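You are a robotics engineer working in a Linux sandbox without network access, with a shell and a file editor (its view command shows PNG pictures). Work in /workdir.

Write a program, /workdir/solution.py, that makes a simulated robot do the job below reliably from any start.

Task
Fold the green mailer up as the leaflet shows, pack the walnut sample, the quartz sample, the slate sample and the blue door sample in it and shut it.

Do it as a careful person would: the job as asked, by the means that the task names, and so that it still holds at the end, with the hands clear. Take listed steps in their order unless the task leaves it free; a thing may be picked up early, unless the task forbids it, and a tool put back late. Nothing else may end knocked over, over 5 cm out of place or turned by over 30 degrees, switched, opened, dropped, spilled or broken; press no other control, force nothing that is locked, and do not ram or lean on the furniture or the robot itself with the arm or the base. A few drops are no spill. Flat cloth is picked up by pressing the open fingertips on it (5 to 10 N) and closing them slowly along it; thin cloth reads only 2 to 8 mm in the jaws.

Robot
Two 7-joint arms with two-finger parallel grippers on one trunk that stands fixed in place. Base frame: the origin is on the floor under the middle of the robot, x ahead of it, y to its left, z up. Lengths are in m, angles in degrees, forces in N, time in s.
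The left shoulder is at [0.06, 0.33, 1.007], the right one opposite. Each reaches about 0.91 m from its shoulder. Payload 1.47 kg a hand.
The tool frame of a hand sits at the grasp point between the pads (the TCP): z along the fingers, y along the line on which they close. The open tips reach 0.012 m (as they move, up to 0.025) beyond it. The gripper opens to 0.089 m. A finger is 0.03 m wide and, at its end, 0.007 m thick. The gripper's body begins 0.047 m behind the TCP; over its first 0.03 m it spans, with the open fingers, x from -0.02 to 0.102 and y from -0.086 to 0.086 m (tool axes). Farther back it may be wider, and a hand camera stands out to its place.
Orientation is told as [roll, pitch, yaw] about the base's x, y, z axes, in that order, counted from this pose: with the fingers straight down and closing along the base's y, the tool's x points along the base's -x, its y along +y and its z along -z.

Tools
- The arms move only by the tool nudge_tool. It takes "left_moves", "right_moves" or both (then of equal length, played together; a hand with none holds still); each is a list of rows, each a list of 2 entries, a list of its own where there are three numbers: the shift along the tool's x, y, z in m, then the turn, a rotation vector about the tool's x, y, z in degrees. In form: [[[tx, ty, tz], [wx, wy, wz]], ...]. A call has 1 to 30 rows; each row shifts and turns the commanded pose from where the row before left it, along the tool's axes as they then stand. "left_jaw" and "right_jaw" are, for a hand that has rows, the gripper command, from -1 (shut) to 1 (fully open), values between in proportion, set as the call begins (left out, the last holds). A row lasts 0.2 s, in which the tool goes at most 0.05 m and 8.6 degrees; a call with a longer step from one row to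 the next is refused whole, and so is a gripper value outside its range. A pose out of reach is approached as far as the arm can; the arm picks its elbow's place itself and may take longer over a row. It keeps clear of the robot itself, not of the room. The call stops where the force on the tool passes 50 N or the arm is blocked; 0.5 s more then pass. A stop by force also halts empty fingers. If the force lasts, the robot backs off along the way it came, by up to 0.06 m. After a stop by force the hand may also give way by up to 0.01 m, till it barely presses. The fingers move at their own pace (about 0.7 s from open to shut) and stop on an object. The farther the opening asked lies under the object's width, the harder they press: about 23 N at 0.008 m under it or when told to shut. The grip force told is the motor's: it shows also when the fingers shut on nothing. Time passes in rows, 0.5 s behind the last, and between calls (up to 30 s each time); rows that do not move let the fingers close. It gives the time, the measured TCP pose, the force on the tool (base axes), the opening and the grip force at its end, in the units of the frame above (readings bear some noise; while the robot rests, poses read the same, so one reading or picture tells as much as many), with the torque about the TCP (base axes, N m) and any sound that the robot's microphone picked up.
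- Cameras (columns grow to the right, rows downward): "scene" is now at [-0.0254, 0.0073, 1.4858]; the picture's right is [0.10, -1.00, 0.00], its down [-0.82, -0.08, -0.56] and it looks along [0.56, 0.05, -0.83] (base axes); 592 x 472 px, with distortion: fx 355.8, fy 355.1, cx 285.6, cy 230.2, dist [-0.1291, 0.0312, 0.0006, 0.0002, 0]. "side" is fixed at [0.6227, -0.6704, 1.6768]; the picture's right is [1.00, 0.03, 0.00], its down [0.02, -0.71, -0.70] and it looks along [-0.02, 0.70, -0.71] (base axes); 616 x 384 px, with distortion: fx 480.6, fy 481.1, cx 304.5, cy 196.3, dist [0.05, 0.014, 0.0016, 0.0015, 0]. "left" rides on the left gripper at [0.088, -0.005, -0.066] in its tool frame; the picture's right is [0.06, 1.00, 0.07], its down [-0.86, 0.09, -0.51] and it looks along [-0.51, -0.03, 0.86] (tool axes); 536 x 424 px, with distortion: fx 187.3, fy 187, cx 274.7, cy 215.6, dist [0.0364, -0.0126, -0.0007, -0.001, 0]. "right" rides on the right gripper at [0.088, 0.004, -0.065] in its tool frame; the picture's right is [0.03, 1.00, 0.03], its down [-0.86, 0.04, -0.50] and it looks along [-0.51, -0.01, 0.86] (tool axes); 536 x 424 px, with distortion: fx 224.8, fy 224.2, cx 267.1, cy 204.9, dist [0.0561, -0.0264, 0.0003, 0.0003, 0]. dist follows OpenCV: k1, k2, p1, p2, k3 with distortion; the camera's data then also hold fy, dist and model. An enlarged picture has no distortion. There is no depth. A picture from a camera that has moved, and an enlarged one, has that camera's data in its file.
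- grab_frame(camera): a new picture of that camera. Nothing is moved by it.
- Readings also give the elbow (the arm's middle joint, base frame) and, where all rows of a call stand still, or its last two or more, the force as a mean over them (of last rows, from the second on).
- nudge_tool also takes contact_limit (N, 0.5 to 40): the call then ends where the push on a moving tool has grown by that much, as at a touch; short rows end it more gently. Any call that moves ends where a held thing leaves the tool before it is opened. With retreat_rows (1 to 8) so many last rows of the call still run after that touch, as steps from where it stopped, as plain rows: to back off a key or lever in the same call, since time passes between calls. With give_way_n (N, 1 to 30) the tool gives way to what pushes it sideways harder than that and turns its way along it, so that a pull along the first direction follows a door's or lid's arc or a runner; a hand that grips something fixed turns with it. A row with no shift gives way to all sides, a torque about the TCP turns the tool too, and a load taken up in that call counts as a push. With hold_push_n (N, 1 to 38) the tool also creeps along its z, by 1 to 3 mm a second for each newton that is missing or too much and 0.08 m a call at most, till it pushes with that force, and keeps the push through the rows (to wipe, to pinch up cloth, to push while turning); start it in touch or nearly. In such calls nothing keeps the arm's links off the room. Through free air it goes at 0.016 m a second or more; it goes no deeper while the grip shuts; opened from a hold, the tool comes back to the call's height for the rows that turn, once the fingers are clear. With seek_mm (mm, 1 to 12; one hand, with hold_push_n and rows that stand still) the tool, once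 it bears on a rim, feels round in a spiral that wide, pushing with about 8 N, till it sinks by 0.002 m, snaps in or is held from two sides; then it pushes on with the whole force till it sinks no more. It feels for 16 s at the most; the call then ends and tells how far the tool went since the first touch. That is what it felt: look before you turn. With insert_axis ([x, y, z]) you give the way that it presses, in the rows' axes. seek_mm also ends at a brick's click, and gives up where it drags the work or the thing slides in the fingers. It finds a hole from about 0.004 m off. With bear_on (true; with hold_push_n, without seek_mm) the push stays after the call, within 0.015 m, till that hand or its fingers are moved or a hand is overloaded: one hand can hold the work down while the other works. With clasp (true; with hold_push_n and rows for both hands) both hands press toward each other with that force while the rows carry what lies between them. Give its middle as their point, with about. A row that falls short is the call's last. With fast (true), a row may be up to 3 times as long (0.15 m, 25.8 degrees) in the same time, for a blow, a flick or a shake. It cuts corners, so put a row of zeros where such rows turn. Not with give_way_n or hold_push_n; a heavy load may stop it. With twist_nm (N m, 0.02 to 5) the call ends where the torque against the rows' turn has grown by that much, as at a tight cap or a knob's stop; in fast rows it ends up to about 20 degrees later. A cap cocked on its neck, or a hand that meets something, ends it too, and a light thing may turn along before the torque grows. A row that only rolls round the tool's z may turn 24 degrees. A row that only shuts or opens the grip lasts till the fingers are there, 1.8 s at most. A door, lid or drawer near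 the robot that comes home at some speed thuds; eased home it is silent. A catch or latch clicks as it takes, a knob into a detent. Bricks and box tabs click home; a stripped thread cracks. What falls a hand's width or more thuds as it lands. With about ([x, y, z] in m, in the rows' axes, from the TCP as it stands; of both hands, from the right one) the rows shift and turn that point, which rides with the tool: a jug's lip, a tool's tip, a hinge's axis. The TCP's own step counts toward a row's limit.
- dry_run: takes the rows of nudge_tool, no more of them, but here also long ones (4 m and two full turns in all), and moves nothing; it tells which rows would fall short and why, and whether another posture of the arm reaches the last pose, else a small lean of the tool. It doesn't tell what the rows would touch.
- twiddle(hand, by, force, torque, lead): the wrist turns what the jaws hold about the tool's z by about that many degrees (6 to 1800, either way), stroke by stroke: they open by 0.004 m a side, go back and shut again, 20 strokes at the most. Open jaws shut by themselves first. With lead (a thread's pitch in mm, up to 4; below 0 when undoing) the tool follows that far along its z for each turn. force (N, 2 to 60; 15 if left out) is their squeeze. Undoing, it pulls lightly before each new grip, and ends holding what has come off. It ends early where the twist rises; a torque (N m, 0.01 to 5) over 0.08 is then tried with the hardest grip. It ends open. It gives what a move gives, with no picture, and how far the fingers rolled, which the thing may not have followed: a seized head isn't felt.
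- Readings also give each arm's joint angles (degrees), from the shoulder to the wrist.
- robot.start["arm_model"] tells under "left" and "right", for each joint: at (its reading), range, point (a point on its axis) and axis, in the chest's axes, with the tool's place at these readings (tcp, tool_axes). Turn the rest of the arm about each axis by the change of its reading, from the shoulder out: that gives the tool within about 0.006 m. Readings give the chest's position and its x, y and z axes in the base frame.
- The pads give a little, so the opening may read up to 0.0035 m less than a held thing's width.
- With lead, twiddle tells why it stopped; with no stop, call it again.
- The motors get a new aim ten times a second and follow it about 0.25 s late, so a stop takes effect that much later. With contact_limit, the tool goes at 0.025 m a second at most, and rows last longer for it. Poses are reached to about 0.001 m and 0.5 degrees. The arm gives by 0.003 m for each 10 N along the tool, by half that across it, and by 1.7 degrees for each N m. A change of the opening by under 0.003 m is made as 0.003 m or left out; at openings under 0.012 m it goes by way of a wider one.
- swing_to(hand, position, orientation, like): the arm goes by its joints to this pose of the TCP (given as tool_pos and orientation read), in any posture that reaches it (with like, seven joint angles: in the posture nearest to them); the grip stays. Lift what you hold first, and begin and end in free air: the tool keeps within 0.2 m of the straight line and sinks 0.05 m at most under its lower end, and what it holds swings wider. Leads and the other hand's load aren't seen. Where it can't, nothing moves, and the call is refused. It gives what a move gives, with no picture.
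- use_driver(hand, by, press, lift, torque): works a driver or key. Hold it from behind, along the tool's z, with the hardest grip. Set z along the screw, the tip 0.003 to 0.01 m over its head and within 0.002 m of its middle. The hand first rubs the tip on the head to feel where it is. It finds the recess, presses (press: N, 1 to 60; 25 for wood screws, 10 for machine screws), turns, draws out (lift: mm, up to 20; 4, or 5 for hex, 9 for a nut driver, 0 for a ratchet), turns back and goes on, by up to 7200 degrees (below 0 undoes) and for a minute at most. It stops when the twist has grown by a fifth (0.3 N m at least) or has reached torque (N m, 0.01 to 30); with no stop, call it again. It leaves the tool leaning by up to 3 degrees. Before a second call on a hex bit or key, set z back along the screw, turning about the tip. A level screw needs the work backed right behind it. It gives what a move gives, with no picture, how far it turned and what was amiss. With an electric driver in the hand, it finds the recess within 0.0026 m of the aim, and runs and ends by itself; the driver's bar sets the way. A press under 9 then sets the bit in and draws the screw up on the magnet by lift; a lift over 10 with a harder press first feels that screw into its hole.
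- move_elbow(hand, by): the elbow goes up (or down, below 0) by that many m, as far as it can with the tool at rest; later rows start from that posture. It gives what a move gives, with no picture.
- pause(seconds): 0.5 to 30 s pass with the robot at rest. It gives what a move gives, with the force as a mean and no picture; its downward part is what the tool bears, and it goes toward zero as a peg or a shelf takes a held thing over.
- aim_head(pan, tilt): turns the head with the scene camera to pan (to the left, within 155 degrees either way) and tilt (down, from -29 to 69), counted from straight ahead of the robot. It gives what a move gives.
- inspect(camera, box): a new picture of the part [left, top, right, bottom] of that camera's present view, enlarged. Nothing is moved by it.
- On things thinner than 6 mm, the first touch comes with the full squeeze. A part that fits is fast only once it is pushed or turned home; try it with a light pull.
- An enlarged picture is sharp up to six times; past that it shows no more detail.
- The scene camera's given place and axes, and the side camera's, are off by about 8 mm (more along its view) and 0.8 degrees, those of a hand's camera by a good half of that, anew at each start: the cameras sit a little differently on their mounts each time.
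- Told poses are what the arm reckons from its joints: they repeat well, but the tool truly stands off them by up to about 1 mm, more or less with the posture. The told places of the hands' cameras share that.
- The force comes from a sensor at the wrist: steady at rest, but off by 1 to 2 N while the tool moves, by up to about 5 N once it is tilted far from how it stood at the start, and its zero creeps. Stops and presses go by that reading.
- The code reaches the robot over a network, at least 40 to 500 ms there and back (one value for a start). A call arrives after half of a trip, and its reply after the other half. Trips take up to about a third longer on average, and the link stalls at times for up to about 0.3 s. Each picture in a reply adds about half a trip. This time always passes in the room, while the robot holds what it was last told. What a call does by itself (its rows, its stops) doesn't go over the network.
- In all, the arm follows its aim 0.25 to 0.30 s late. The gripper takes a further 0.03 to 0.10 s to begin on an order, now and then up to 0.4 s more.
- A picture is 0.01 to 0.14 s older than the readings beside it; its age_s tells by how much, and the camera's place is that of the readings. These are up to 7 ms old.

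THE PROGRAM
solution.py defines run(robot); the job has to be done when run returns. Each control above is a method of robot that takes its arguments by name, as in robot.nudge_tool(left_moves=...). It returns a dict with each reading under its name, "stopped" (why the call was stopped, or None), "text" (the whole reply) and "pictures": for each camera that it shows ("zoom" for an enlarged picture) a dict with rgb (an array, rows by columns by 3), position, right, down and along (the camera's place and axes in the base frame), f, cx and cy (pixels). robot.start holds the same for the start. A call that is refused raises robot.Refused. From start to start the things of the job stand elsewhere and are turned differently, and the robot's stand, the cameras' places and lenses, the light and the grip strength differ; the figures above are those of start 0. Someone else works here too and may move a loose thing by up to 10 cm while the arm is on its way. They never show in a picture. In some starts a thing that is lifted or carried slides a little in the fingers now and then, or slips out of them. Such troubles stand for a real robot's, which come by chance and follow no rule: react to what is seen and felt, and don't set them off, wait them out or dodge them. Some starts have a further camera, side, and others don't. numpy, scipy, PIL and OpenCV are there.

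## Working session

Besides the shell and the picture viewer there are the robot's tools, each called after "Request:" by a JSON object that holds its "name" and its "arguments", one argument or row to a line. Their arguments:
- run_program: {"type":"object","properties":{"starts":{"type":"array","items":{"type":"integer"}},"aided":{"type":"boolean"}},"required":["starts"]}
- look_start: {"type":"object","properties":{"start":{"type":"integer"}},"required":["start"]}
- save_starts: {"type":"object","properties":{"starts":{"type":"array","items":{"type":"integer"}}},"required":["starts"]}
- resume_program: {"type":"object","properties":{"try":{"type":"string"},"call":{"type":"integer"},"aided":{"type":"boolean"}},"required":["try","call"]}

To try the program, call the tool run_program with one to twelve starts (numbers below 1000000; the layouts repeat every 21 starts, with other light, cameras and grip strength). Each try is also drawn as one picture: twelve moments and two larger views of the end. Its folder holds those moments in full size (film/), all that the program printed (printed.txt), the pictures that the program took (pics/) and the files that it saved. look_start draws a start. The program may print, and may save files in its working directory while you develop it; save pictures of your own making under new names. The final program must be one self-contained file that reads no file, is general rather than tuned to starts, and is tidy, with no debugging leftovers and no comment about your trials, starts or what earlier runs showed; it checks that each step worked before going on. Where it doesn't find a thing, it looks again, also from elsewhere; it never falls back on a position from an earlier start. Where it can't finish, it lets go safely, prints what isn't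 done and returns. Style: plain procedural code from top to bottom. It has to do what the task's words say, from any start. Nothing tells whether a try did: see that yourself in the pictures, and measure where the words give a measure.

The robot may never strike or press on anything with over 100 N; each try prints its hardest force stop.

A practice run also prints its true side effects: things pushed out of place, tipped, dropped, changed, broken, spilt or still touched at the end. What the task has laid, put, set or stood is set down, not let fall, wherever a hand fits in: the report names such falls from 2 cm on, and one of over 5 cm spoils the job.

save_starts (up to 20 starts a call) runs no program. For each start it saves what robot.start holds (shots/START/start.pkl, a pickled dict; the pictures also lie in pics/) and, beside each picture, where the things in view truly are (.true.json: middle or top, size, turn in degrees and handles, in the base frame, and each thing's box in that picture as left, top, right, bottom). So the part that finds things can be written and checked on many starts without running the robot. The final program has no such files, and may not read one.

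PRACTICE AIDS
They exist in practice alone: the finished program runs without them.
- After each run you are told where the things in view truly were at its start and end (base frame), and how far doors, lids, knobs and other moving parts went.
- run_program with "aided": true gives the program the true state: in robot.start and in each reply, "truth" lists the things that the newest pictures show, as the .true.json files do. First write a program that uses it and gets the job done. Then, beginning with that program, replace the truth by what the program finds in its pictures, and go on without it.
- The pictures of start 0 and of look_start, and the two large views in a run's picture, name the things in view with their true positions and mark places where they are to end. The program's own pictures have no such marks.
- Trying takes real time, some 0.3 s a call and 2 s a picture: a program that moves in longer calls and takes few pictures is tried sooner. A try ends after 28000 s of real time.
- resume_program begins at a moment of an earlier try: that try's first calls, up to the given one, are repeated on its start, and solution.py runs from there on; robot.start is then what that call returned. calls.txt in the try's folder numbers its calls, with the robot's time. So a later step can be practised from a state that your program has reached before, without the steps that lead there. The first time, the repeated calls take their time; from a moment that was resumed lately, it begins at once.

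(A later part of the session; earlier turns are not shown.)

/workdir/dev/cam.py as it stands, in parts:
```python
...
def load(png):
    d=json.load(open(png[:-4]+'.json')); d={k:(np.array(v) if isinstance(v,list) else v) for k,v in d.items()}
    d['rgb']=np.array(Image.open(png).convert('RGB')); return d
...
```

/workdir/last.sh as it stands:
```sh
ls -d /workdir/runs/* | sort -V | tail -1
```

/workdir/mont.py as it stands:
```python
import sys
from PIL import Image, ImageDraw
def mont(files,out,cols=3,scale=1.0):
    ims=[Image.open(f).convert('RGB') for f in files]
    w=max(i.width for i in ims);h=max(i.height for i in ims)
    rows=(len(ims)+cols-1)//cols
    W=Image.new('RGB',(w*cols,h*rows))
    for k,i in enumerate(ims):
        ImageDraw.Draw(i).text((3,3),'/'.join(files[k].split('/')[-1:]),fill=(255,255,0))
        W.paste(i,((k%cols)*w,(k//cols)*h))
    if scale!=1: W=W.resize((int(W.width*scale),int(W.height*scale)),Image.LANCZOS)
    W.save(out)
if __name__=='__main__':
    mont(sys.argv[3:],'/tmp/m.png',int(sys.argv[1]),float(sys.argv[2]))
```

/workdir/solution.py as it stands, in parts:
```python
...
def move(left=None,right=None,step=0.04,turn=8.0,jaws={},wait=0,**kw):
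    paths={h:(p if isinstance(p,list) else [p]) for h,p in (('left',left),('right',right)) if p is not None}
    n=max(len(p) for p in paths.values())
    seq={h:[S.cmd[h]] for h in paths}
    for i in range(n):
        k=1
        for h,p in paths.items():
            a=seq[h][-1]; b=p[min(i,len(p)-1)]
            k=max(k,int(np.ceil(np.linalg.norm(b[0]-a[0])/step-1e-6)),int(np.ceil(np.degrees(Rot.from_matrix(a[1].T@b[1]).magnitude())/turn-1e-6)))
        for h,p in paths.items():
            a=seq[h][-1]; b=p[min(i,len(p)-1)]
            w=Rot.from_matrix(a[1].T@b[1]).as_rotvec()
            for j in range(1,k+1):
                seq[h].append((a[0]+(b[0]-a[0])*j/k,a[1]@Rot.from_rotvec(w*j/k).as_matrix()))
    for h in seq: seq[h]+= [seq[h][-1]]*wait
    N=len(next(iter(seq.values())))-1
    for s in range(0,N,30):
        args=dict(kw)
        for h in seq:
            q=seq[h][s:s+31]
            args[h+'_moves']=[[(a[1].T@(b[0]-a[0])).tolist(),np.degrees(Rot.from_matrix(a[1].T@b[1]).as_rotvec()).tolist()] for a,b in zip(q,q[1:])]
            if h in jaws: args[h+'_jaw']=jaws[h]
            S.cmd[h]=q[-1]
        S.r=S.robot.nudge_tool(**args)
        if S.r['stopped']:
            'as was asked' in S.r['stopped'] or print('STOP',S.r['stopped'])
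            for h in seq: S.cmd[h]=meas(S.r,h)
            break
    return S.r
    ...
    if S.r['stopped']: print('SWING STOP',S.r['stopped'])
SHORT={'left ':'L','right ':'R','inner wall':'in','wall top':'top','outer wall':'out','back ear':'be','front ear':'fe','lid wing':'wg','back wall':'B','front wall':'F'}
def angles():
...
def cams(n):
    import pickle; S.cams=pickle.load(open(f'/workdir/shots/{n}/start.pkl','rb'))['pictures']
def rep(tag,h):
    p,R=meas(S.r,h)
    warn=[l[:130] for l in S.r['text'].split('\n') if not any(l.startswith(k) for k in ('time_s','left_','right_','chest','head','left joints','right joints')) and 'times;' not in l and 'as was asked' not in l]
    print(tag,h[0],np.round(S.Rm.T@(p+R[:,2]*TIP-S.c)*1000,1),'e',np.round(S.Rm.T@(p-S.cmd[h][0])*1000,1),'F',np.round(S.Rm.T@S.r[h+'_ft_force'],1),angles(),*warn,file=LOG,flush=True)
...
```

View /tmp/m.png

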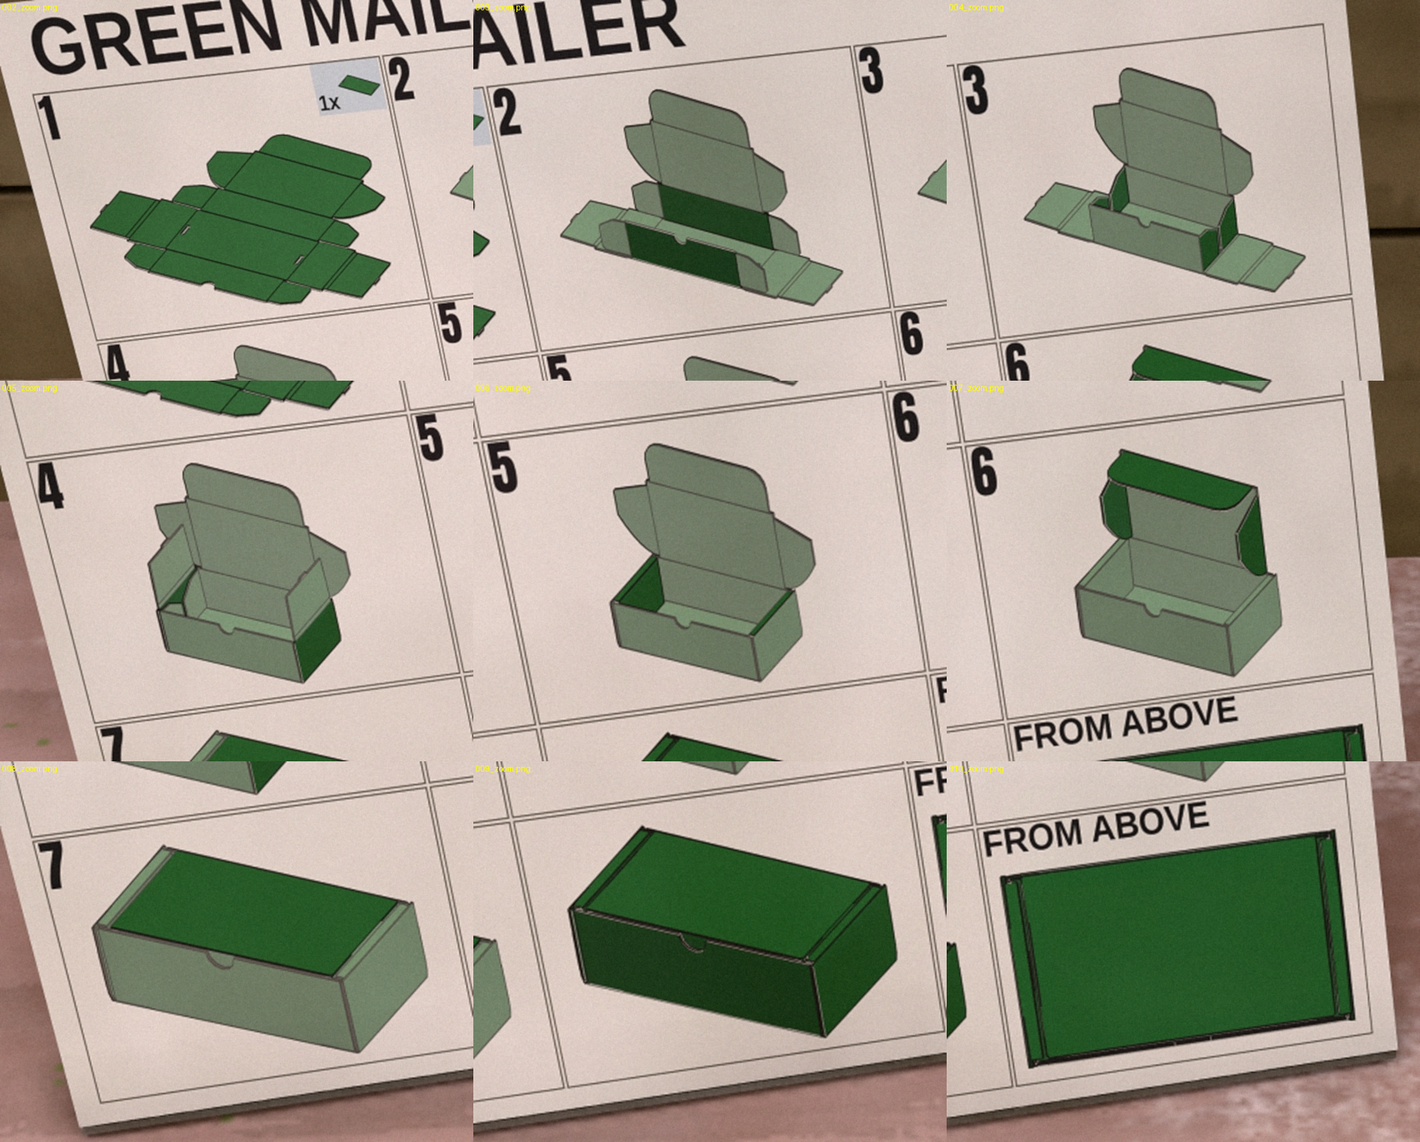

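```bash
cd /workdir && for r in 006 008 011 012 013 016 017; do echo == $r; cat runs/${r}_start0/log.txt 2>/dev/null | cut -c1-170 | head -48; done; cat dev/e1.py
```

```text
== 006
base r [0.514  0.1275 0.771 ] e [0.4 0.4 4.8] F [-2.2, -2.4, 7.4]  |[0.511, 0.156, 0.746] -84 0
push l [0.5125 0.3825 0.7699] e [-0.2  0.5  0.2] F [-0.2, 2.4, 0.0]  |[0.511, 0.156, 0.746] -84 0
push l [0.5125 0.3825 0.7699] e [-0.2  1.2  0.2] F [0.0, 2.3, -0.2]  |[0.511, 0.156, 0.746] -84 0
push l [0.5125 0.3822 0.7701] e [-0.3  1.6  0.4] F [-0.5, 3.8, 0.0]  |[0.511, 0.156, 0.746] -84 0
lift 2 l [0.5126 0.3819 0.7739] e [-0.2  1.4  0. ] F [-0.5, 3.6, 0.1] Lin=1 Lout=1 Ltop=1.1 |[0.511, 0.156, 0.746] -84 0
lift 4 l [0.5125 0.3817 0.7783] e [-0.3  1.4  0.2] F [-0.1, 3.1, 0.1] Lin=2.1 Lout=2 Ltop=2.3 |[0.511, 0.156, 0.746] -84 0
lift 6 l [0.5129 0.3812 0.7825] e [0.  1.2 0.3] F [0.3, 2.9, -0.2] Lin=2.8 Lout=3.2 Ltop=3 |[0.511, 0.156, 0.746] -84 0
lift 9 l [0.5129 0.38   0.7892] e [-0.1  0.9  0.7] F [-0.5, 2.8, 0.1] Lin=4.3 Lout=5 Ltop=4.6 |[0.511, 0.156, 0.746] -84 0
lift 12 l [0.5127 0.3787 0.7947] e [-0.4  0.7  0.1] F [0.2, 2.8, 0.2] Lin=5.4 Lout=6.6 Ltop=5.8 |[0.511, 0.156, 0.746] -84 0
lift 16 l [0.5132 0.376  0.8032] e [-0.1  0.   0.4] F [0.3, 2.1, 0.5] Lin=6.7 Lout=9.4 Ltop=7.3 |[0.511, 0.156, 0.746] -84 0
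lift 20 l [0.5133 0.3733 0.8109] e [-0.2 -0.1  0.2] F [0.2, 0.7, -0.4] Lin=7.2 Lout=12.6 Ltop=8 |[0.511, 0.156, 0.746] -84 0
lift 25 l [0.5138 0.3692 0.82  ] e [-0.1 -0.2 -0.4] F [0.2, -0.3, 0.0]  |[0.511, 0.156, 0.746] -84 0
lift 30 l [0.5142 0.3645 0.83  ] e [-0.2 -0.1  0.3] F [0.0, -0.2, 0.4]  |[0.511, 0.156, 0.746] -84 0
== 008
time_s: 8.6
left_tool_pos: [0.5304, 0.2519, 0.8875]
left_orientation: [0.2, -16.8, -84.4]
left_ft_force: [0.2, -0.5, 0.1]
left_moment: [0.06, 0.02, 0.0]
left_width: 0.0888
left_grasp_force: 0.1
left_joint angles: [44.5, 7.5, -42.2, 125.3, 28.7, 50.1, 79.5]
left_elbow: [0.14, 0.3011, 1.292]
right_tool_pos: [0.3912, 0.0849, 0.8683]
right_orientation: [0.1, 0.0, 95.8]
right_ft_force: [0.0, 0.2, 0.2]
right_moment: [-0.02, 0.0, -0.01]
right_width: 0.0888
right_grasp_force: 0.1
right_joint angles: [67.2, 18.6, -17.1, 111.0, 6.9, 51.5, 130.7]
right_elbow: [0.1289, -0.206, 1.2692]
right joints allow a turn about the tool's z of: [50.0, -320.0]
chest position: [0.0, 0.0001, 1.0071]
chest axes: [[1.0, 0.0, 0.0], [0.0, 1.0, 0.0], [0.0, 0.0, 1.0]]
head pan, tilt: [5.5, 55.9]
a l [-84.9  30.6  12.2] e [0.1 0.6 0.1] F [ 0.5 -0.1  0.6]  |[0.51, 0.157, 0.746] -84 0
a r [  60.3 -125.2    1. ] e [ 0.3 -0.1  0.3] F [-0.1 -0.1  0.2]  |[0.51, 0.157, 0.746] -84 0
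hold l [-83.1  31.5   6.4] e [ 1.9  1.4 -5.6] F [-3.  -7.  18.7]  |[0.511, 0.156, 0.746] -84 0
push 0.002 r [  60.4 -117.5    1. ] e [ 0.3 -0.5  0.3] F [-0.3  0.1  0. ]  |[0.512, 0.156, 0.746] -84 0
push 0.001 r [  60.5 -116.5    1.2] e [ 0.4 -0.5  0.5] F [-0.1  0.  -0.2]  |[0.512, 0.156, 0.746] -84 0
push 0 r [  60.3 -115.     0.9] e [0.3 0.  0.2] F [0.  0.2 0. ]  |[0.512, 0.156, 0.746] -84 0
push -0.001 r [  60.3 -114.3    1.2] e [ 0.3 -0.3  0.5] F [ 0.3  0.2 -0.2]  |[0.512, 0.156, 0.746] -84 0
push -0.002 r [  60.  -113.3    2. ] e [-0.  -0.2  1.3] F [ 0.1 -1.1  2.5]  |[0.512, 0.156, 0.746] -84 0
push -0.003 r [  59.9 -112.9    2.1] e [-0.1 -0.8  1.4] F [ 0.2 -1.6  2.7]  |[0.512, 0.156, 0.746] -84 0
hold l [-82.9  31.9   6.3] e [ 2.2  1.7 -5.7] F [-2.8 -6.4 19.4]  |[0.512, 0.156, 0.746] -84 0
arc 15 r [  60.2 -110.1   16. ] e [ 0.2 -0.   0.4] F [-0.4  0.   0.1]  |[0.512, 0.156, 0.746] -84 0
arc 30 r [  59.9 -104.2   30.1] e [-0.1  0.1  0.7] F [-0.1 -0.2 -0.1]  |[0.512, 0.156, 0.746] -84 0
arc 45 r [ 60.7 -95.1  41.8] e [0.6 0.1 0.4] F [ 0.   0.2 -0.2]  |[0.512, 0.156, 0.746] -85 0
arc 60 r [ 60.3 -83.3  50.6] e [0.3 0.  0.1] F [-0.1  0.2 -0.4]  |[0.512, 0.156, 0.746] -85 0
fold 90 r [ 60.1 -59.4  42. ] e [ 0.1 -0.4  0.5] F [-0.2  0.  -0.2]  |[0.512, 0.156, 0.746] -85 0
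  rel r [  60.  -124.8   30.6] e [-0.   0.2  0.6] F [-0.1  0.1 -0.1]  |[0.512, 0.156, 0.746] -85 0
  5s r [  60.  -124.7   30.6] e [0.  0.3 0.6] F [-0.2 -0.2 -0.2]  |[0.512, 0.156, 0.746] -85 0
  25s r [  59.9 -124.7   30.6] e [-0.1  0.3  0.6] F [-0.3 -0.2 -0.3]  |[0.513, 0.156, 0.746] -85 0
fold 20s r [ 60.6 -59.4  41.9] e [ 0.5 -0.3  0.4] F [-0.1  0.1 -0.3]  |[0.513, 0.155, 0.746] -85 0
  rel r [  60.2 -125.4   30.2] e [ 0.1 -0.3  0.2] F [-0.1 -0.1 -0.1]  |[0.513, 0.155, 0.746] -85 0
  5s r [  60.2 -125.3   30.2] e [ 0.2 -0.2  0.2] F [-0.2 -0.3 -0.1]  |[0.513, 0.155, 0.746] -85 0
fold 110 r [ 60.  -45.9  39.7] e [-0.  -0.7  0.1] F [ 0.   0.3 -0.3]  |[0.513, 0.155, 0.746] -85 0
  rel r [  60.3 -125.9   29.9] e [ 0.3 -0.8 -0.1] F [ 0.3  0.1 -0.2]  |[0.513, 0.155, 0.746] -85 0
  5s r [  60.3 -125.8   29.8] e [ 0.3 -0.7 -0.2] F [ 0.2  0.1 -0.3]  |[0.514, 0.155, 0.746] -85 0
fold 130 r [ 60.3 -33.6  32.8] e [ 0.2 -0.6 -0.3] F [-0.2  0.5 -0.4]  |[0.514, 0.155, 0.746] -85 0
  rel r [  60.4 -125.5   29.9] e [ 0.3 -0.4 -0.1] F [-0.2  0.1  0. ]  |[0.514, 0.155, 0.746] -85 0
  5s r [  60.3 -125.4   29.9] e [ 0.2 -0.3 -0.1] F [-0.2  0.3  0.2]  |[0.514, 0.155, 0.746] -85 0
== 011
hold l [40.3 12.3 15.5] e [ 0.3  0.4 -0.5] F [-0.2  0.  -0.1]  |[0.51, 0.157, 0.746] -84 0
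hold l [44.2 12.2 10.6] e [ 4.2  0.1 -5.3] F [-5.2 -1.1 13.2]  |[0.511, 0.155, 0.746] -84 0
push 0.002 r [  29.5 -116.8   -2.1] e [-0.5  0.2 -0.1] F [-0.1  0.  -0.2]  |[0.511, 0.155, 0.746] -84 0
push 0.001 r [  29.3 -116.1   -2.1] e [-0.8 -0.  -0.1] F [-0.2  0.1 -0.1]  |[0.511, 0.155, 0.746] -84 0
push 0 r [  29.4 -115.    -2. ] e [-0.7  0.   0. ] F [0. 0. 0.]  |[0.511, 0.155, 0.746] -84 0
push -0.001 r [  29.3 -114.6   -1.7] e [-0.7 -0.5  0.3] F [ 0.  -0.8  0.3]  |[0.511, 0.154, 0.746] -84 0
push -0.002 r [  29.3 -114.3   -1.8] e [-0.8 -1.1  0.2] F [ 0.8 -3.   1.2]  |[0.511, 0.154, 0.746] -84 0
hold l [44.7 12.4 10.6] e [ 4.7  0.2 -5.3] F [-4.4 -0.3 13.1]  |[0.511, 0.154, 0.746] -84 0
arc 15 r [  29.5 -111.2   13. ] e [-0.4 -0.2  0.4] F [ 0.   0.  -0.1] F=0.7 |[0.512, 0.154, 0.746] -84 0
arc 30 r [  29.3 -105.5   26.4] e [-0.6 -0.2  0.1] F [-0.3 -0.1  0.2] F=0.7 |[0.512, 0.154, 0.746] -84 0
arc 45 r [ 29.4 -96.6  38.3] e [-0.5 -0.2  0.3] F [-0.1  0.   0. ] F=0.7 |[0.512, 0.154, 0.746] -84 0
arc 60 r [ 29.4 -84.9  47. ] e [-0.5 -0.3  0.1] F [-0.2 -0.1 -0.2] F=0.7 |[0.512, 0.154, 0.746] -84 0
== 012
arc 0 r [  50.3 -113.   -12.8] e [ 0.2 -4.6  0. ] F [ 2.3 -9.4  3. ]  |[0.514, 0.154, 0.746] -84 0
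arc 4 r [  50.4 -113.1  -10.9] e [ 0.3 -4.7 -1.9] F [ 1.1 -7.3 -1. ] F=2 |[0.514, 0.154, 0.746] -84 0
arc 8 r [  50.4 -112.    -7.1] e [ 0.3 -4.  -2. ] F [ 1.5 -7.  -1.1] F=5.5 |[0.515, 0.154, 0.746] -84 0
arc 15 r [  50.8 -108.9    1. ] e [ 0.8 -2.3 -0.6] F [ 0.6 -4.5 -1. ] F=2.9 |[0.516, 0.154, 0.746] -84 0
arc 30 r [  50.5 -101.4   15.5] e [ 0.5 -0.5  0.3] F [-0.  -0.3 -0.1]  |[0.517, 0.154, 0.746] -84 0
arc 45 r [ 50.2 -92.6  27.4] e [ 0.2 -0.7  0.6] F [-0.2 -0.4 -0.1]  |[0.517, 0.154, 0.746] -84 0
arc 60 r [ 50.3 -81.2  36.3] e [ 0.2 -0.8  0.6] F [-0.  -0.2 -0.1]  |[0.517, 0.154, 0.746] -84 0
== 013
back [ 0.1399 15.0708 -3.9998]
back [ 0.5709 15.1098 -1.7996]
back [-0.6708 15.1376 -3.1993]
back [ 0.3269 14.735  -5.9996]
back [-0.5959  8.6126 -9.7998]
back [  0.4203   8.6981 -15.7998]
back [  0.2325   8.6063 -19.7996]
back [  0.0071   8.7196 -30.0993]
back [ -0.3862   8.5182 -40.0998]
back [  0.1537   0.2162 -49.2996]
back [ -0.1967 -11.1947 -56.3987]
side [-0.0928  6.6734 -4.5998]
side [ 0.3159  6.7274 -2.3998]
side [-0.7007  6.8557 -2.4996]
side [ 0.3001  6.7059 -5.6993]
side [  0.2703   6.5011 -10.0998]
side [ -0.2689   6.8947 -15.0998]
side [ -0.303    6.8104 -19.5996]
side [  0.3812   6.418  -30.3998]
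side [  0.312    6.8468 -39.7994]
side [ -0.303    6.8531 -50.1994]
tilt [0, 1, 0] 0 r [ 0.1 80.3  0.1] e [0. 0. 0.] F [-0.2  0.   0.1] 
tilt [0, 1, 0] 10 r [-0.1 80.4  1. ] e [0. 0. 0.] F [ 0.2  0.2 -0.3] 
tilt [0, 1, 0] 20 r [ 0.1 79.5  1.6] e [0. 0. 0.] F [-0.2 -0.1 -0.1] 
tilt [0, 1, 0] 35 r [-0.1 79.8  2.8] e [0. 0. 0.] F [-0.1 -0.6  0.2] 
tilt [0, 1, 0] 50 r [-0.2 80.7  5. ] e [0. 0. 0.] F [ 0.1 -0.1 -0.2] 
tilt [1, 0, 0] 0 r [-0.1 79.5  0.2] e [0. 0. 0.] F [ 0.2  0.7 -0.2] 
tilt [1, 0, 0] 10 r [ 0.1 80.1  2.7] e [0. 0. 0.] F [-0.1  0.2  0.1] 
tilt [1, 0, 0] 20 r [ 0.1 79.5  5.5] e [0. 0. 0.] F [ 0.5 -0.4  0.6] 
tilt [1, 0, 0] 35 r [-0.9 80.3  8.7] e [0. 0. 0.] F [ 0.1 -0.3  0.2] 
tilt [1, 0, 0] 50 r [ 0.4 79.8 11.8] e [0. 0. 0.] F [ 0.3 -0.4  0.2] 
== 016
a r [ 50.2 -72.2  31.1] e [ 0.2 -2.1 -1.8] F [ 0.4 -4.7 -1.8] F=73.3 |[0.514, 0.153, 0.746] -84 0
fold 135 r [ 49.9 -30.8  32.2] e [-0.2 -2.  -0. ] F [ 0.7 -4.   0.5] F=130.6 |[0.514, 0.153, 0.746] -84 0
  rel r [ 50.8 -85.   25.2] e [ 0.9 -0.   0.2] F [-0.  -0.2 -0.1] F=68.5 |[0.514, 0.153, 0.746] -84 0
fold 135 r [ 50.1 -29.6  33. ] e [ 0.  -0.8  0.8] F [ 0.4 -3.2  1.8] F=131.1 |[0.514, 0.153, 0.746] -84 0
  rel r [ 51.  -84.9  25. ] e [ 0.9  0.2 -0. ] F [-0.  -0.2 -0.4] F=72.7 |[0.514, 0.153, 0.746] -84 0
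fold 135 r [ 50.7 -29.4  33.3] e [ 0.5 -0.7  1.1] F [ 0.  -1.9  2. ] F=131 |[0.514, 0.153, 0.746] -84 0
  rel r [ 51.1 -85.4  25.6] e [ 1.1 -0.5  0.6] F [-0.2 -0.3 -0.3] F=74.8 |[0.514, 0.153, 0.746] -84 0
fold 135 r [ 50.4 -29.9  33.3] e [ 0.3 -1.1  1.1] F [ 1.  -2.6  1.4] F=130.5 |[0.514, 0.153, 0.746] -84 0
held r [ 50.5 -29.9  33.2] e [ 0.4 -1.2  1. ] F [ 0.8 -2.4  1.4] F=130.6 |[0.514, 0.153, 0.746] -84 0
  rel r [ 50.5 -85.7  25.4] e [ 0.4 -0.8  0.3] F [-0.  -0.2 -0.2] F=77.3 |[0.514, 0.153, 0.746] -84 0
fold 135 r [ 50.5 -30.5  33.5] e [ 0.4 -1.7  1.3] F [-0.1 -1.7  1.3] F=130 |[0.514, 0.153, 0.746] -84 0
  rel r [ 50.9 -85.9  25.4] e [ 0.9 -0.9  0.4] F [-0.1  0.1 -0.3] F=77.3 |[0.514, 0.153, 0.746] -84 0
ear r [118.3 -39.3  36.3] e [ 5.9 -2.9 -1.2] F [ 9.1 -7.7  1.5] F=107.9 Lout=0.9 Rfe=18.1 Rout=-4 Rtop=3.2 |[0.515, 0.155, 0.747] -84 1
 rel r [149.8 -37.2  38.6] e [-0.3 -1.   1. ] F [ 0.2 -0.9  0.3] F=96.9 Lout=0.7 Rfe=16.9 Rtop=1.3 |[0.515, 0.153, 0.746] -83 0
ear r [ 95.5 -73.7  11.5] e [ 0.4 -0.7  0.9] F [ 0.   0.2 -0.4] F=77.3 Lbe=0.8 Lout=0.6 Rfe=4.6 Rtop=1.3 |[0.515, 0.152, 0.746] -82 0
ear r [ 85.4 -67.1  21.3] e [ 0.3 -1.7  1. ] F [ 0.4  0.1 -0.3] F=72.4 Lbe=0.8 Lout=0.6 Rfe=4.1 Rtop=1.3 |[0.515, 0.152, 0.746] -82 0
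ear w 0.0308 0 r [ 80.6 -58.6  27.7] e [ 0.6 -1.5  0.7] F [0.1 0.1 0. ] F=72.4 Lbe=0.8 Lout=0.6 Rfe=4.1 Rtop=1.3 |[0.515, 0.152, 0.746] -82 0
ear w 0.0221 0 r [ 75.2 -58.8  28.2] e [ 0.1 -1.7  1.2] F [ 0.3  0.2 -0.4] F=72.4 Lbe=0.8 Lout=0.6 Rfe=4.1 Rtop=1.3 |[0.515, 0.152, 0.746] -82 0
ear w 0.0161 0 r [ 75.2 -58.1  28.3] e [ 0.2 -1.   1.3] F [-0.1  0.2 -0.1] F=72.4 Lbe=0.8 Lout=0.6 Rfe=4.1 Rtop=1.3 |[0.515, 0.152, 0.746] -82 0
ear w 0.0108 0 r [ 75.2 -58.2  28.4] e [ 0.2 -1.1  1.4] F [-0.2  0.1  0. ] F=72.4 Lbe=0.8 Lout=0.6 Rfe=4.1 Rtop=1.3 |[0.515, 0.152, 0.746] -82 0
ear w 0.006 0.5 r [ 75.2 -58.1  27.5] e [ 0.1 -1.   0.5] F [-0.4  0.3  0.4] F=68.9 Lbe=0.8 Lout=0.6 Rfe=4.1 Rtop=1.3 |[0.515, 0.152, 0.746] -82 0
 rel r [ 75.5 -74.2  73.8] e [ 0.5 -0.9  0.5] F [-0.1  0.  -0.1] F=68.9 Lbe=0.8 Lout=0.6 Rfe=4.1 Rtop=1.3 |[0.515, 0.152, 0.746] -82 0
back r [ 45.7 -80.9  47.2] e [ 0.6 -1.   0.9] F [0.2 0.6 0.3] F=63.8 Lbe=0.8 Lout=0.6 Rfe=4.1 Rtop=1.3 |[0.515, 0.152, 0.746] -82 0
 rel r [ 45.4 -64.3  40.5] e [ 0.3 -1.2  0.7] F [ 0.2  0.1 -0.2] F=63.7 Lbe=0.8 Lout=0.6 Rfe=4.1 Rtop=1.3 |[0.515, 0.152, 0.746] -82 0
back r [ 45.3 -90.3  41.5] e [ 0.3 -0.4  0.6] F [-0.1  1.   0.3] F=52.6 Lbe=0.8 Lout=0.6 Rfe=4.1 Rtop=1.3 |[0.515, 0.152, 0.746] -82 0
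 rel r [ 44.8 -64.4  41.1] e [-0.3 -1.3  1.3] F [-0.2  0.4 -0.2] F=61.9 Lbe=0.8 Lout=0.6 Rfe=4.1 Rtop=1.3 |[0.515, 0.152, 0.746] -82 0
back r [  45.6 -101.3   32.7] e [ 0.6 -1.4  1.2] F [-0.5  1.1  0.3] F=38.8 Lbe=0.8 Lout=0.5 Rfe=4.1 Rtop=1.2 |[0.514, 0.152, 0.746] -82 0
 rel r [ 45.  -64.3  40.6] e [-0.1 -1.3  0.8] F [0.1 0.3 0. ] F=61.1 Lbe=0.8 Lout=0.5 Rfe=4.1 Rtop=1.2 |[0.514, 0.152, 0.746] -82 0
== 017
press M[-0.06, 0.17, -0.01] ori[0.0, 0.2, -174.0] l [ 0.2  0.2 -9.2] e [ 0.2  0.1 -9.2] F [-1.5 -2.   6.7]  |[0.51, 0.157, 0.746] -84 0
drag M[0.12, 0.05, 0.01] ori[0.0, 0.1, -174.1] l [62.6 23.6 -9.3] e [-0.3 -0.3 -0.1] F [-1.2 -0.9  4.4]  |[0.535, 0.114, 0.746] -82 0
rot +20 M[0.12, 0.03, -0.16] ori[0.0, 0.1, -154.5] l [63.4 24.8 -9.4] e [ 0.8  1.1 -0.1] F [-0.1  0.6  5.7]  |[0.533, 0.112, 0.746] -82 0
rot -30 M[-0.13, 0.07, 0.21] ori[0.3, 0.3, 176.1] l [ 66.   25.7 -10.3] e [ 2.4  0.9 -0.9] F [1.7 1.4 8.4]  |[0.531, 0.113, 0.746] -83 0
up M[0.03, -0.01, 0.01] ori[-0.1, 0.1, 175.8] l [63.1 22.8  3.9] e [-2.7 -2.8 -5.8] F [ 0.2 -0.   0.4]  |[0.531, 0.113, 0.746] -83 0
press table M[-0.05, -0.07, -0.04] ori[0.0, -0.1, -174.6] l [-303.3  -40.5  -12.1] e [-3.3 -0.5 -7.1] F [ 0.8 -4.6 10.2]  |[0.531, 0.113, 0.746] -83 0
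drag table M[0.35, 0.03, -0.04] ori[-0.8, 0.0, -174.4] l [-287.6  -39.7  -12.9] e [-3.8  2.8 -0.8] F [-4.4 -0.3  8.2]  |[0.531, 0.113, 0.746] -83 0
def run(robot):
    import time,os
    print(os.getcwd())
    init(robot)
    T=truth(); c=np.array(T['green mailer']['centre']); c[2]=0.744
    Rm=rot([0,0,1],-84.2)
    def W(u,v,z): return c+Rm@np.array([u,v,z])
    Rz=rot([0,0,1],185.8)@DOWN
    tip=0.0245
    def P(u,v,z,R): return (W(u,v,z)-R[:,2]*tip,R)
    t0=time.time()
    swing('left',P(-0.235,0.025,0.15,Rz),[0,0,0,110,0,60,0]);swing('right',P(0.2,0,0.15,Rz),[45,0,0,110,0,60,0]);print(S.r['text'],file=LOG)
    r=move(left=P(-0.235,0.025,0.03,Rz),right=P(0.03,0,0.03,Rz),jaws={'left':-1,'right':-1})
    print(r['text'],file=LOG)
    rep('a','left');rep('a','right')
    r=move(left=P(-0.235,0.025,-0.01,Rz),step=0.003,contact_limit=3); rep('table','left')
    r=move(left=S.cmd['left'],wait=2); rep('table','left')
    r=move(right=P(0.03,0,-0.01,Rz),step=0.003,contact_limit=3); rep('base','right')
    r=move(right=S.cmd['right'],wait=2); rep('base','right')
    for i in range(4):
        p,R=S.cmd['right']; move(right=(p-[0,0,0.001],R),wait=2); rep('base','right')
    for i in range(3):
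        p,R=S.cmd['left']; move(left=(p+[0,0,0.0005],R),wait=2); rep('up','left')
    p,R=S.cmd['left']; r=move(left=(p+Rm@[0.02,0,0],R),step=0.001,contact_limit=2.5); rep('edge','left')
    r=move(left=S.cmd['left'],wait=2); rep('edge','left')
    robot.inspect(camera='left',box=[200,220,350,370])
    robot.inspect(camera='scene',box=[130,150,230,240])
    for i in range(5):
        p,R=S.cmd['left']; move(left=(p+Rm@[0.0001*(i+1),0,0.004],R),wait=2); rep('lift','left')
    S.r=robot.grab_frame(camera='scene'); print(angles())
    robot.inspect(camera='left',box=[200,220,350,370])
    robot.inspect(camera='scene',box=[130,150,230,240])
    print(time.time()-t0)
```

```bash
cd /workdir
cat > dev/core.py <<'EOF'
import cv2
import numpy as np
from scipy import ndimage
from scipy.spatial.transform import Rotation

HANDS = ("left", "right")
SIDE = {"left": -1, "right": 1}
OTHER = {"left": "right", "right": "left"}
DOWN = np.diag([-1.0, 1.0, -1.0])
UP = np.array([0.0, 0.0, 1.0])
TIP = 24.5
G = {}


def unit(a):
    a = np.asarray(a, float)
    return a / np.linalg.norm(a)


def rot(axis, degrees):
    x, y, z = unit(axis)
    k = np.array([[0, -z, y], [z, 0, -x], [-y, x, 0]])
    a = np.radians(degrees)
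    return np.eye(3) + np.sin(a) * k + (1 - np.cos(a)) * k @ k


def sin(degrees):
    return np.sin(np.radians(degrees))


def cos(degrees):
    return np.cos(np.radians(degrees))


def wrap(degrees, period=360):
    return (degrees + period / 2) % period - period / 2


def tool(heading, pitch=0.0, roll=0.0):
    """Fingers down, camera toward heading; the body leans toward the camera by pitch and to its left by roll."""
    return rot(UP, heading) @ rot([0, 1, 0], pitch) @ rot([1, 0, 0], -roll) @ np.diag([1.0, -1.0, -1.0])


def at(u, v, z, axes):
    """A fingertip pose given in the mailer's frame."""
    turn = rot(UP, G["yaw"])
    return G["origin"] + turn @ np.array([u, v, z], float), turn @ axes


def local(point):
    return rot(UP, -G["yaw"]) @ (point - G["origin"])


def measured(hand):
    axes = Rotation.from_euler("xyz", G["reply"][hand + "_orientation"], degrees=True).as_matrix() @ DOWN
    return 1000 * np.array(G["reply"][hand + "_tool_pos"]) + TIP * axes[:, 2], axes


def force(hand):
    return np.array(G["reply"][hand + "_ft_force"], float)


def shifted(hand, by):
    point, axes = G["aim"][hand]
    return point + np.asarray(by, float), axes


def move(paths, step=35.0, turn=8.0, jaws=None, wait=0, **options):
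    """Takes each hand's fingertip through its list of poses. True if the move was stopped."""
    paths = {h: p if isinstance(p, list) else [p] for h, p in paths.items()}
    poses = {h: [G["aim"][h]] for h in paths}
    for i in range(max(len(p) for p in paths.values())):
        legs = {}
        for h, path in paths.items():
            (a, first), (b, last) = poses[h][-1], path[min(i, len(path) - 1)]
            legs[h] = a, first, b - a, Rotation.from_matrix(first.T @ last).as_rotvec()
        rows = max(max(np.linalg.norm(d) / step, np.degrees(np.linalg.norm(w)) / turn) for _, _, d, w in legs.values())
        rows = max(1, int(np.ceil(rows - 1e-6)))
        for h, (a, first, d, w) in legs.items():
            poses[h] += [(a + d * k / rows, first @ Rotation.from_rotvec(w * k / rows).as_matrix()) for k in range(1, rows + 1)]
    for h in poses:
        poses[h] += poses[h][-1:] * wait
    for begin in range(0, len(poses[h]) - 1, 30):
        args = dict(options)
        for h in poses:
            part = [(p - TIP * axes[:, 2], axes) for p, axes in poses[h][begin:begin + 31]]
            args[h + "_moves"] = [[(ra.T @ (b - a) / 1000).tolist(), Rotation.from_matrix(ra.T @ rb).as_rotvec(degrees=True).tolist()]
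                                  for (a, ra), (b, rb) in zip(part, part[1:])]
            if jaws and h in jaws:
                args[h + "_jaw"] = float(np.clip(jaws[h] / 44.4 - 1, -1, 1))
            G["aim"][h] = poses[h][begin:begin + 31][-1]
        G["reply"] = G["robot"].nudge_tool(**args)
        if G["reply"]["stopped"]:
            for h in poses:
                G["aim"][h] = measured(h)
            return True
    return False


def pause(seconds):
    G["reply"] = G["robot"].pause(seconds=seconds)


def swing(hand, pose, like):
    point, axes = pose
    G["reply"] = G["robot"].swing_to(hand=hand, position=((point - TIP * axes[:, 2]) / 1000).tolist(), like=[float(q) for q in like],
                                     orientation=Rotation.from_matrix(axes @ DOWN).as_euler("xyz", degrees=True).tolist())
    G["aim"][hand] = measured(hand) if G["reply"]["stopped"] else pose


def begin(robot):
    G.clear()
    G.update(robot=robot, reply=robot.start)
    G["aim"] = {h: measured(h) for h in HANDS}
EOF
cat > dev/dbg.py <<'EOF'

# ---- debugging helpers
import pickle
np.set_printoptions(precision=1, suppress=True, linewidth=200)
LOG = open('log.txt', 'w')
SHORT = {'left ': 'L', 'right ': 'R', 'inner wall': 'in', 'wall top': 'top', 'outer wall': 'out', 'back ear': 'be', 'front ear': 'fe', 'lid wing': 'wg', 'back wall': 'B', 'front wall': 'F'}
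def log(*a): print(*a, file=LOG, flush=True)
def truth():
    t = G['reply'].get('truth')
    if isinstance(t, dict): t = t['things']
    return {x['name'].replace('green mailer ', ''): x for x in (t or [])}
def angles():
    T = truth(); o = []
    for k, v in sorted(T.items()):
        if 'now' in v:
            for a, b in SHORT.items(): k = k.replace(a, b)
            if abs(v['now']) > 0.9: o.append(f"{k}={v['now']:.0f}")
    m = T.get('green mailer')
    if m and 'origin' in G:
        d = local(1000 * np.array(m['centre'])); o.append(f"|{d[0]:.0f},{d[1]:.0f},{wrap(m['yaw']-G['yaw']):.0f}" + (f" tilt {m['tilt']:g}" if m['tilt'] else ''))
    return ' '.join(o)
PIV = {'left inner wall': (-163.1, 0), 'left wall top': (-156.1, 0), 'left outer wall': (-98.3, 0), 'right inner wall': (163.1, 0), 'right wall top': (156.1, 0), 'right outer wall': (98.3, 0), 'back wall': (0, 51.4), 'front wall': (0, -51.4), 'lid': (0, 109.5)}
def trueframe(z=None):
    T = truth(); m = T['green mailer']
    A = [(0, 0)]; B = [m['centre'][:2]]
    flat = all(abs(v['now']) < 3 for v in T.values() if 'now' in v)
    for k, p in PIV.items():
        if k in T and (flat or 'outer' in k or k in ('back wall', 'front wall')): A.append(p); B.append(T[k]['pivot'][:2])
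    A = np.array(A, float); B = 1000 * np.array(B); a = A - A.mean(0); b = B - B.mean(0)
    y = np.degrees(np.arctan2((a[:, 0] * b[:, 1] - a[:, 1] * b[:, 0]).sum(), (a * b).sum())) if len(A) > 2 else m['yaw']
    y = m['yaw'] + np.clip(wrap(y - m['yaw']), -0.5, 0.5)
    G['yaw'] = y; c = B.mean(0) - rot(UP, y)[:2, :2] @ A.mean(0)
    G['origin'] = np.array([c[0], c[1], G['origin'][2] if z is None else z])
def fmt(a, d=0): return ','.join(f'{x:.{d}f}' for x in a)
def rep(tag, *hands):
    o = [f"#{G['robot'].n}", tag]
    for h in hands:
        p, R = measured(h); Rm = rot(UP, -G['yaw'])
        o += [h[0], fmt(local(p), 1), 'e', fmt(Rm @ (p - G['aim'][h][0]), 1), 'F', fmt(Rm @ force(h), 1)]
        w = G['reply'][h + '_width'] * 1000
        if w > 1: o += [f'w{w:.1f}']
    log(*o, angles())
class Spy:
    def __init__(s, robot, n=0): s.r = robot; s.start = robot.start; s.Refused = robot.Refused; s.n = n
    def __getattr__(s, k):
        f = getattr(s.r, k)
        def g(**kw):
            s.n += 1
            r = f(**kw)
            warn = [l[:200] for l in r['text'].split('\n') if not l.startswith(('time_s', 'left_', 'right_', 'chest', 'head', 'left joints', 'right joints')) and 'times;' not in l and 'as was asked' not in l and l.strip()]
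            if warn and k not in ('inspect', 'grab_frame'): log(f'   [{s.n} {k}]', *warn)
            return r
        return g
def cams(n): G['cams'] = pickle.load(open(f'/workdir/shots/{n}/start.pkl', 'rb'))['pictures']
def zoom(cam='scene', c=(0, 0, 30), half=170):
    pic = G['cams'][cam]; d = at(*c, DOWN)[0] / 1000 - pic['position']; z = d @ pic['along']
    x = pic['cx'] + pic['f'] * (d @ pic['right']) / z; y = pic['cy'] + pic['f'] * (d @ pic['down']) / z; k = half / 1000 * pic['f'] / z
    H, Wd = pic['rgb'].shape[:2]
    G['reply'] = G['robot'].inspect(camera=cam, box=[int(max(0, x - k)), int(max(0, y - k * H / Wd)), int(min(Wd, x + k)), int(min(H, y + k * H / Wd))])
def init(robot, n=0, start=0, z=743.8):
    begin(Spy(robot, n)); cams(start); trueframe(z)
EOF
cat > mk.sh <<'EOF'
#!/bin/bash
cd /workdir; f="dev/core.py dev/dbg.py"; for x in "$@"; do f="$f dev/$x.py"; done; cat $f > solution.py; python3 -m py_compile solution.py
EOF
chmod +x mk.sh
cat > dev/x1.py <<'EOF'
def run(robot):
    init(robot); Z=743.8
    swing('left',(np.array([500,330,Z+150]),tool(0)),[0,0,0,110,0,60,0]); log(G['reply']['left_joint angles'])
    swing('right',(np.array([500,-330,Z+150]),tool(0)),[0,0,0,110,0,60,0]); log(G['reply']['right_joint angles'])
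    for (x,y,a),(X,Y),pitch in (((732,-159,-62),(620,-400),0),((794,-55,124),(540,-430),-20)):
        hd=wrap(a,180) if pitch==0 else wrap(a-20,90)+20
        R=tool(hd,pitch); R2=tool(0,pitch); z=Z+3+15*abs(sin(pitch))
        move({'right':[(np.array([x,y,z+50]),R),(np.array([x,y,z-3]),R)]},jaws={'right':89})
        move({'right':G['aim']['right']},jaws={'right':0}); rep('grip','right')
        move({'right':[(np.array([x,y,z+50]),R),(np.array([X,Y,z+50]),R2),(np.array([X,Y,z-2]),R2)]}); rep('put','right')
        move({'right':G['aim']['right']},jaws={'right':89}); move({'right':shifted('right',[0,0,80])})
    # cage
    def cage(z): return {'left':at(-149,-71,z,tool(90)),'right':at(149,71,z,tool(90))}
    move(cage(60),jaws={'left':0,'right':0}); move(cage(8)); move(cage(-0.5),step=4,wait=2); rep('cage','left','right')
    G['yaw']=-83.5; G['origin']=np.array([454+70,0,Z])
    move(cage(-0.5),step=15,wait=2); rep('cage','left','right')
    move(cage(40)); trueframe(); log(G['origin'],G['yaw'])
    # hold tests
    O=tool(150,28,0)
    move({'left':[at(0,12,40,O),at(0,12,16,O)]},wait=2); rep('pre','left'); f0=force('left')
    move({'left':at(0,12,0,O)},step=3,contact_limit=3); rep('touch','left')
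    move({'left':shifted('left',[0,0,-6])},wait=2); rep('press','left')
    for i in range(3):
        f=force('left')-f0
        move({'left':shifted('left',[f[0]/2.5,f[1]/2.5,(f[2]-15)/2.5])},wait=2); rep('null','left')
    ax=(G['aim']['left'][1].T@-UP).tolist()
    try:
        move({'left':G['aim']['left']},wait=3,hold_push_n=15,bear_on=True,insert_axis=ax); rep('bear','left'); log(G['reply']['text'][-600:])
    except robot.Refused as e: log('refused',e)
    pause(5); rep('5s','left')
    move({'left':at(0,12,16,O)},wait=2); rep('up','left')
    move({'left':at(0,12,0,O)},step=3,contact_limit=3); rep('touch','left')
    try:
        move({'left':G['aim']['left']},wait=5,hold_push_n=15,bear_on=True,insert_axis=ax); rep('bear','left')
    except robot.Refused as e: log('refused',e)
    pause(5); rep('5s','left')
    move({'left':at(0,12,16,O)},wait=2); rep('up','left')
    move({'left':at(0,12,0,O)},step=3,contact_limit=3); rep('touch','left')
    try:
        move({'left':G['aim']['left']},wait=8,hold_push_n=15,bear_on=True,give_way_n=1); rep('bear gw','left')
    except robot.Refused as e: log('refused',e)
    pause(5); rep('5s','left')
    zoom('scene',(0,50,30),300)
EOF
./mk.sh x1
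```

```text
(no output)
```

Request:
{"name": "run_program", "arguments": {
  "starts": [0],
  "aided": true
}}

```text
start 0: the program ran to its end; ended at 82 s after 34 calls; force stops 0; side effects: sample mailer is still touched; picture: runs/018_start0/film.png
truly, at the start (base frame, m): green mailer middle [0.51, 0.157, 0.746], turned -84.0 degrees; walnut sample middle [0.625, 0.413, 0.752], turned -129.0 degrees; green mailer inside top [0.514, 0.157, 0.747], turned -84.0 degrees; quartz sample middle [0.732, -0.159, 0.752], turned -62.0 degrees; slate sample middle [0.794, -0.055, 0.752], turned 124.0 degrees; blue door sample middle [0.599, 0.499, 0.752], turned 50.0 degrees; green mailer left inner wall middle [0.491, 0.347, 0.746], turned to 0.0 degrees (shut 90.0, open 0.0); green mailer left wall top middle [0.494, 0.316, 0.746], turned to -0.0 degrees (shut 90.0, open 0.0); green mailer left outer wall middle [0.497, 0.284, 0.746], turned to -0.0 degrees (shut 90.0, open 0.0); green mailer left back ear middle [0.577, 0.281, 0.746], turned to 0.0 degrees (shut 90.0, open 0.0); green mailer left front ear middle [0.42, 0.266, 0.746], turned to -0.0 degrees (shut 90.0, open 0.0); green mailer left lid wing middle [0.658, 0.28, 0.746], turned to 0.0 degrees (shut 90.0, open 0.0); green mailer back wall middle [0.59, 0.165, 0.746], turned to -0.0 degrees (shut 90.0, open 0.0); green mailer front wall middle [0.43, 0.149, 0.746], turned to -0.0 degrees (shut 90.0, open 0.0); green mailer lid middle [0.669, 0.173, 0.746], turned to -0.0 degrees (shut 90.0, open 0.0)
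truly, at the end (base frame, m): green mailer middle [0.526, 0.003, 0.746], turned -83.0 degrees; walnut sample middle [0.625, 0.413, 0.752], turned -129.0 degrees; green mailer inside top [0.53, 0.003, 0.747], turned -83.0 degrees; quartz sample middle [0.619, -0.4, 0.752], turned 0.0 degrees; slate sample middle [0.54, -0.429, 0.752], turned 90.0 degrees; blue door sample middle [0.599, 0.499, 0.752], turned 50.0 degrees; green mailer back wall middle [0.606, 0.013, 0.746], turned to 0.0 degrees (shut 90.0, open 0.0); green mailer right back ear middle [0.619, -0.104, 0.746], turned to 0.0 degrees (shut 90.0, open 0.0); green mailer right wall top middle [0.546, -0.156, 0.746], turned to 0.0 degrees (shut 90.0, open 0.0); green mailer right outer wall middle [0.542, -0.124, 0.746], turned to 0.0 degrees (shut 90.0, open 0.0); green mailer right inner wall middle [0.55, -0.187, 0.746], turned to 0.0 degrees (shut 90.0, open 0.0); green mailer front wall middle [0.446, -0.007, 0.746], turned to 0.0 degrees (shut 90.0, open 0.0); green mailer right lid wing middle [0.698, -0.084, 0.746], turned to 0.0 degrees (shut 90.0, open 0.0); green mailer left outer wall middle [0.51, 0.129, 0.746], turned to 0.0 degrees (shut 90.0, open 0.0); green mailer left back ear middle [0.59, 0.129, 0.746], turned to 0.0 degrees (shut 90.0, open 0.0); green mailer left front ear middle [0.433, 0.109, 0.746], turned to 0.0 degrees (shut 90.0, open 0.0)
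truly, parts that move: green mailer left inner wall turns from 90 (shut) to 0 (open) degrees: 0 at the start, 0 to 0 on the way, 0 at the end; green mailer left wall top turns from 90 (shut) to 0 (open) degrees: -0 at the start, -0 to -0 on the way, 0 at the end; green mailer left outer wall turns from 90 (shut) to 0 (open) degrees: -0 at the start, -0 to -0 on the way, 0 at the end; green mailer left back ear turns from 90 (shut) to 0 (open) degrees: 0 at the start, 0 to 0 on the way, 0 at the end; green mailer left front ear turns from 90 (shut) to 0 (open) degrees: -0 at the start, -0 to -0 on the way, 0 at the end; green mailer left lid wing turns from 90 (shut) to 0 (open) degrees: 0 at the start, 0 to 0 on the way, 0 at the end; green mailer back wall turns from 90 (shut) to 0 (open) degrees: -0 at the start, -0 to -0 on the way, 0 at the end; green mailer front wall turns from 90 (shut) to 0 (open) degrees: -0 at the start, -0 to -0 on the way, 0 at the end
```

```bash
cd /workdir && cat $(./last.sh)/log.txt
```

```text
bash: ./last.sh: Permission denied
cat: /log.txt: No such file or directory
```

```bash
cd /workdir && chmod +x last.sh; cat > lg <<'EOF'
#!/bin/bash
cd /workdir; d=$(ls -d runs/* | tail -1); cat $d/log.txt | cut -c1-${1:-260}; z=$(ls $d/pics/*zoom.png 2>/dev/null | tail -${2:-6}); [ -n "$z" ] && python3 mont.py 3 0.8 $z; true
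EOF
chmod +x lg; ./lg 400
```

```text
[-5.8, -2.4, 5.8, 128.1, 0.2, 54.1, -0.4]
[-8.2, -2.2, 8.3, 127.9, 0.2, 54.5, -0.1]
#4 grip r 336.6,189.5,-0.2 e 0.3,-0.3,-0.2 F 0.2,0.5,0.4 w40.0 |-0,-0,0
#5 put r 565.1,54.1,0.8 e 0.0,-0.4,-0.2 F -0.1,0.0,-1.0 w40.0 |-0,-0,0
#9 grip r 238.9,261.8,4.9 e -0.0,0.1,-0.3 F -0.1,-0.5,0.1 w60.0 |-0,-0,0
#10 put r 587.5,-28.4,6.3 e 0.4,-0.4,0.1 F 0.1,-0.0,-1.1 w60.0 |-0,-0,0
#15 cage l -149.0,-70.3,0.0 e -0.0,0.7,0.5 F 0.1,0.3,1.4 r 149.1,70.9,0.0 e 0.1,-0.1,0.5 F 0.2,-0.1,0.6 |-0,-0,0
#16 cage l -148.8,-69.4,2.6 e 0.2,1.6,3.1 F -1.9,0.0,5.7 r 147.9,70.7,0.0 e -1.1,-0.3,0.5 F -0.3,-0.1,1.0 |-6,1,0
[523.5   5.2 743.8] -82.79760416248467
#18 pre l -0.5,12.0,16.4 e -0.5,0.0,0.4 F 0.4,-0.2,0.1 |0,0,-0
#19 touch l -0.3,12.4,10.0 e 0.0,0.0,0.0 F 0.3,-0.0,0.5 |0,0,-0
#20 press l -0.1,13.0,9.5 e 0.3,0.5,5.5 F -2.3,-2.6,10.0 |0,0,-0
#21 null l -0.0,13.0,9.4 e 1.4,1.6,7.4 F -2.0,-2.8,13.2 |0,0,-0
#22 null l -0.1,13.0,9.4 e 2.3,2.5,8.2 F 0.4,-0.7,12.0 |0,0,-0
#23 null l -0.1,13.0,9.4 e 2.3,2.7,9.4 F -0.5,-1.7,15.6 |0,0,-0
#24 bear l -0.1,13.0,9.4 e 2.3,2.7,9.4 F -0.6,-1.8,15.2 |0,0,-0
6.5, 104.8, 27.8, 42.7, 69.5]
left_elbow: [0.268, 0.2769, 1.2129]
right_tool_pos: [0.6108, -0.1398, 0.8088]
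right_orientation: [-0.1, 0.1, -173.5]
right_ft_force: [-0.1, 0.5, -0.3]
right_mean force: [0.03, 0.28, -0.33]
right_moment: [-0.07, -0.02, 0.0]
right_width: 0.0
right_grasp_force: 16.8
right_joint angles: [-6.9, 36.4, 30.7, 99.0, -22.9, 50.8, 27.0]
right_elbow: [0.272, -0.3288, 1.2158]
left joints allow a turn about the tool's z of: [300.0, -120.0]
chest position: [-0.0003, 0.0001, 1.0071]
chest axes: [[1.0, 0.0, 0.0003], [0.0, 1.0, 0.0], [-0.0003, 0.0, 1.0]]
head pan, tilt: [5.5, 55.9]
#25 5s l -0.1,13.0,9.4 e 2.3,2.7,9.4 F -0.6,-1.8,15.5 |0,0,-0
#26 up l 0.4,11.2,15.5 e 0.4,-0.8,-0.5 F 0.4,-0.3,0.0 |0,0,-0
#27 touch l 0.4,11.1,9.8 e 0.0,0.0,0.0 F 0.2,-0.0,0.8 |0,1,-0
#28 bear l 0.6,12.1,9.5 e 0.3,1.0,-0.3 F -1.9,-3.0,12.6 |1,1,-0
#29 5s l 0.7,12.1,9.5 e 0.4,1.0,-0.3 F -3.2,-5.2,15.3 |1,1,-0
#30 up l 0.5,12.2,9.9 e 0.5,0.2,-6.1 F 0.9,-0.6,3.9 |1,1,-0
#31 touch l 0.2,12.2,9.9 e 0.0,0.0,0.0 F -0.2,0.0,1.2 |1,1,-0
#32 bear gw l 2.1,12.7,9.0 e 1.9,0.5,-0.9 F -4.3,0.9,14.0 |2,2,-0
#33 5s l 2.1,12.7,9.0 e 1.9,0.5,-0.9 F -4.3,1.1,14.1 |2,2,-0
```

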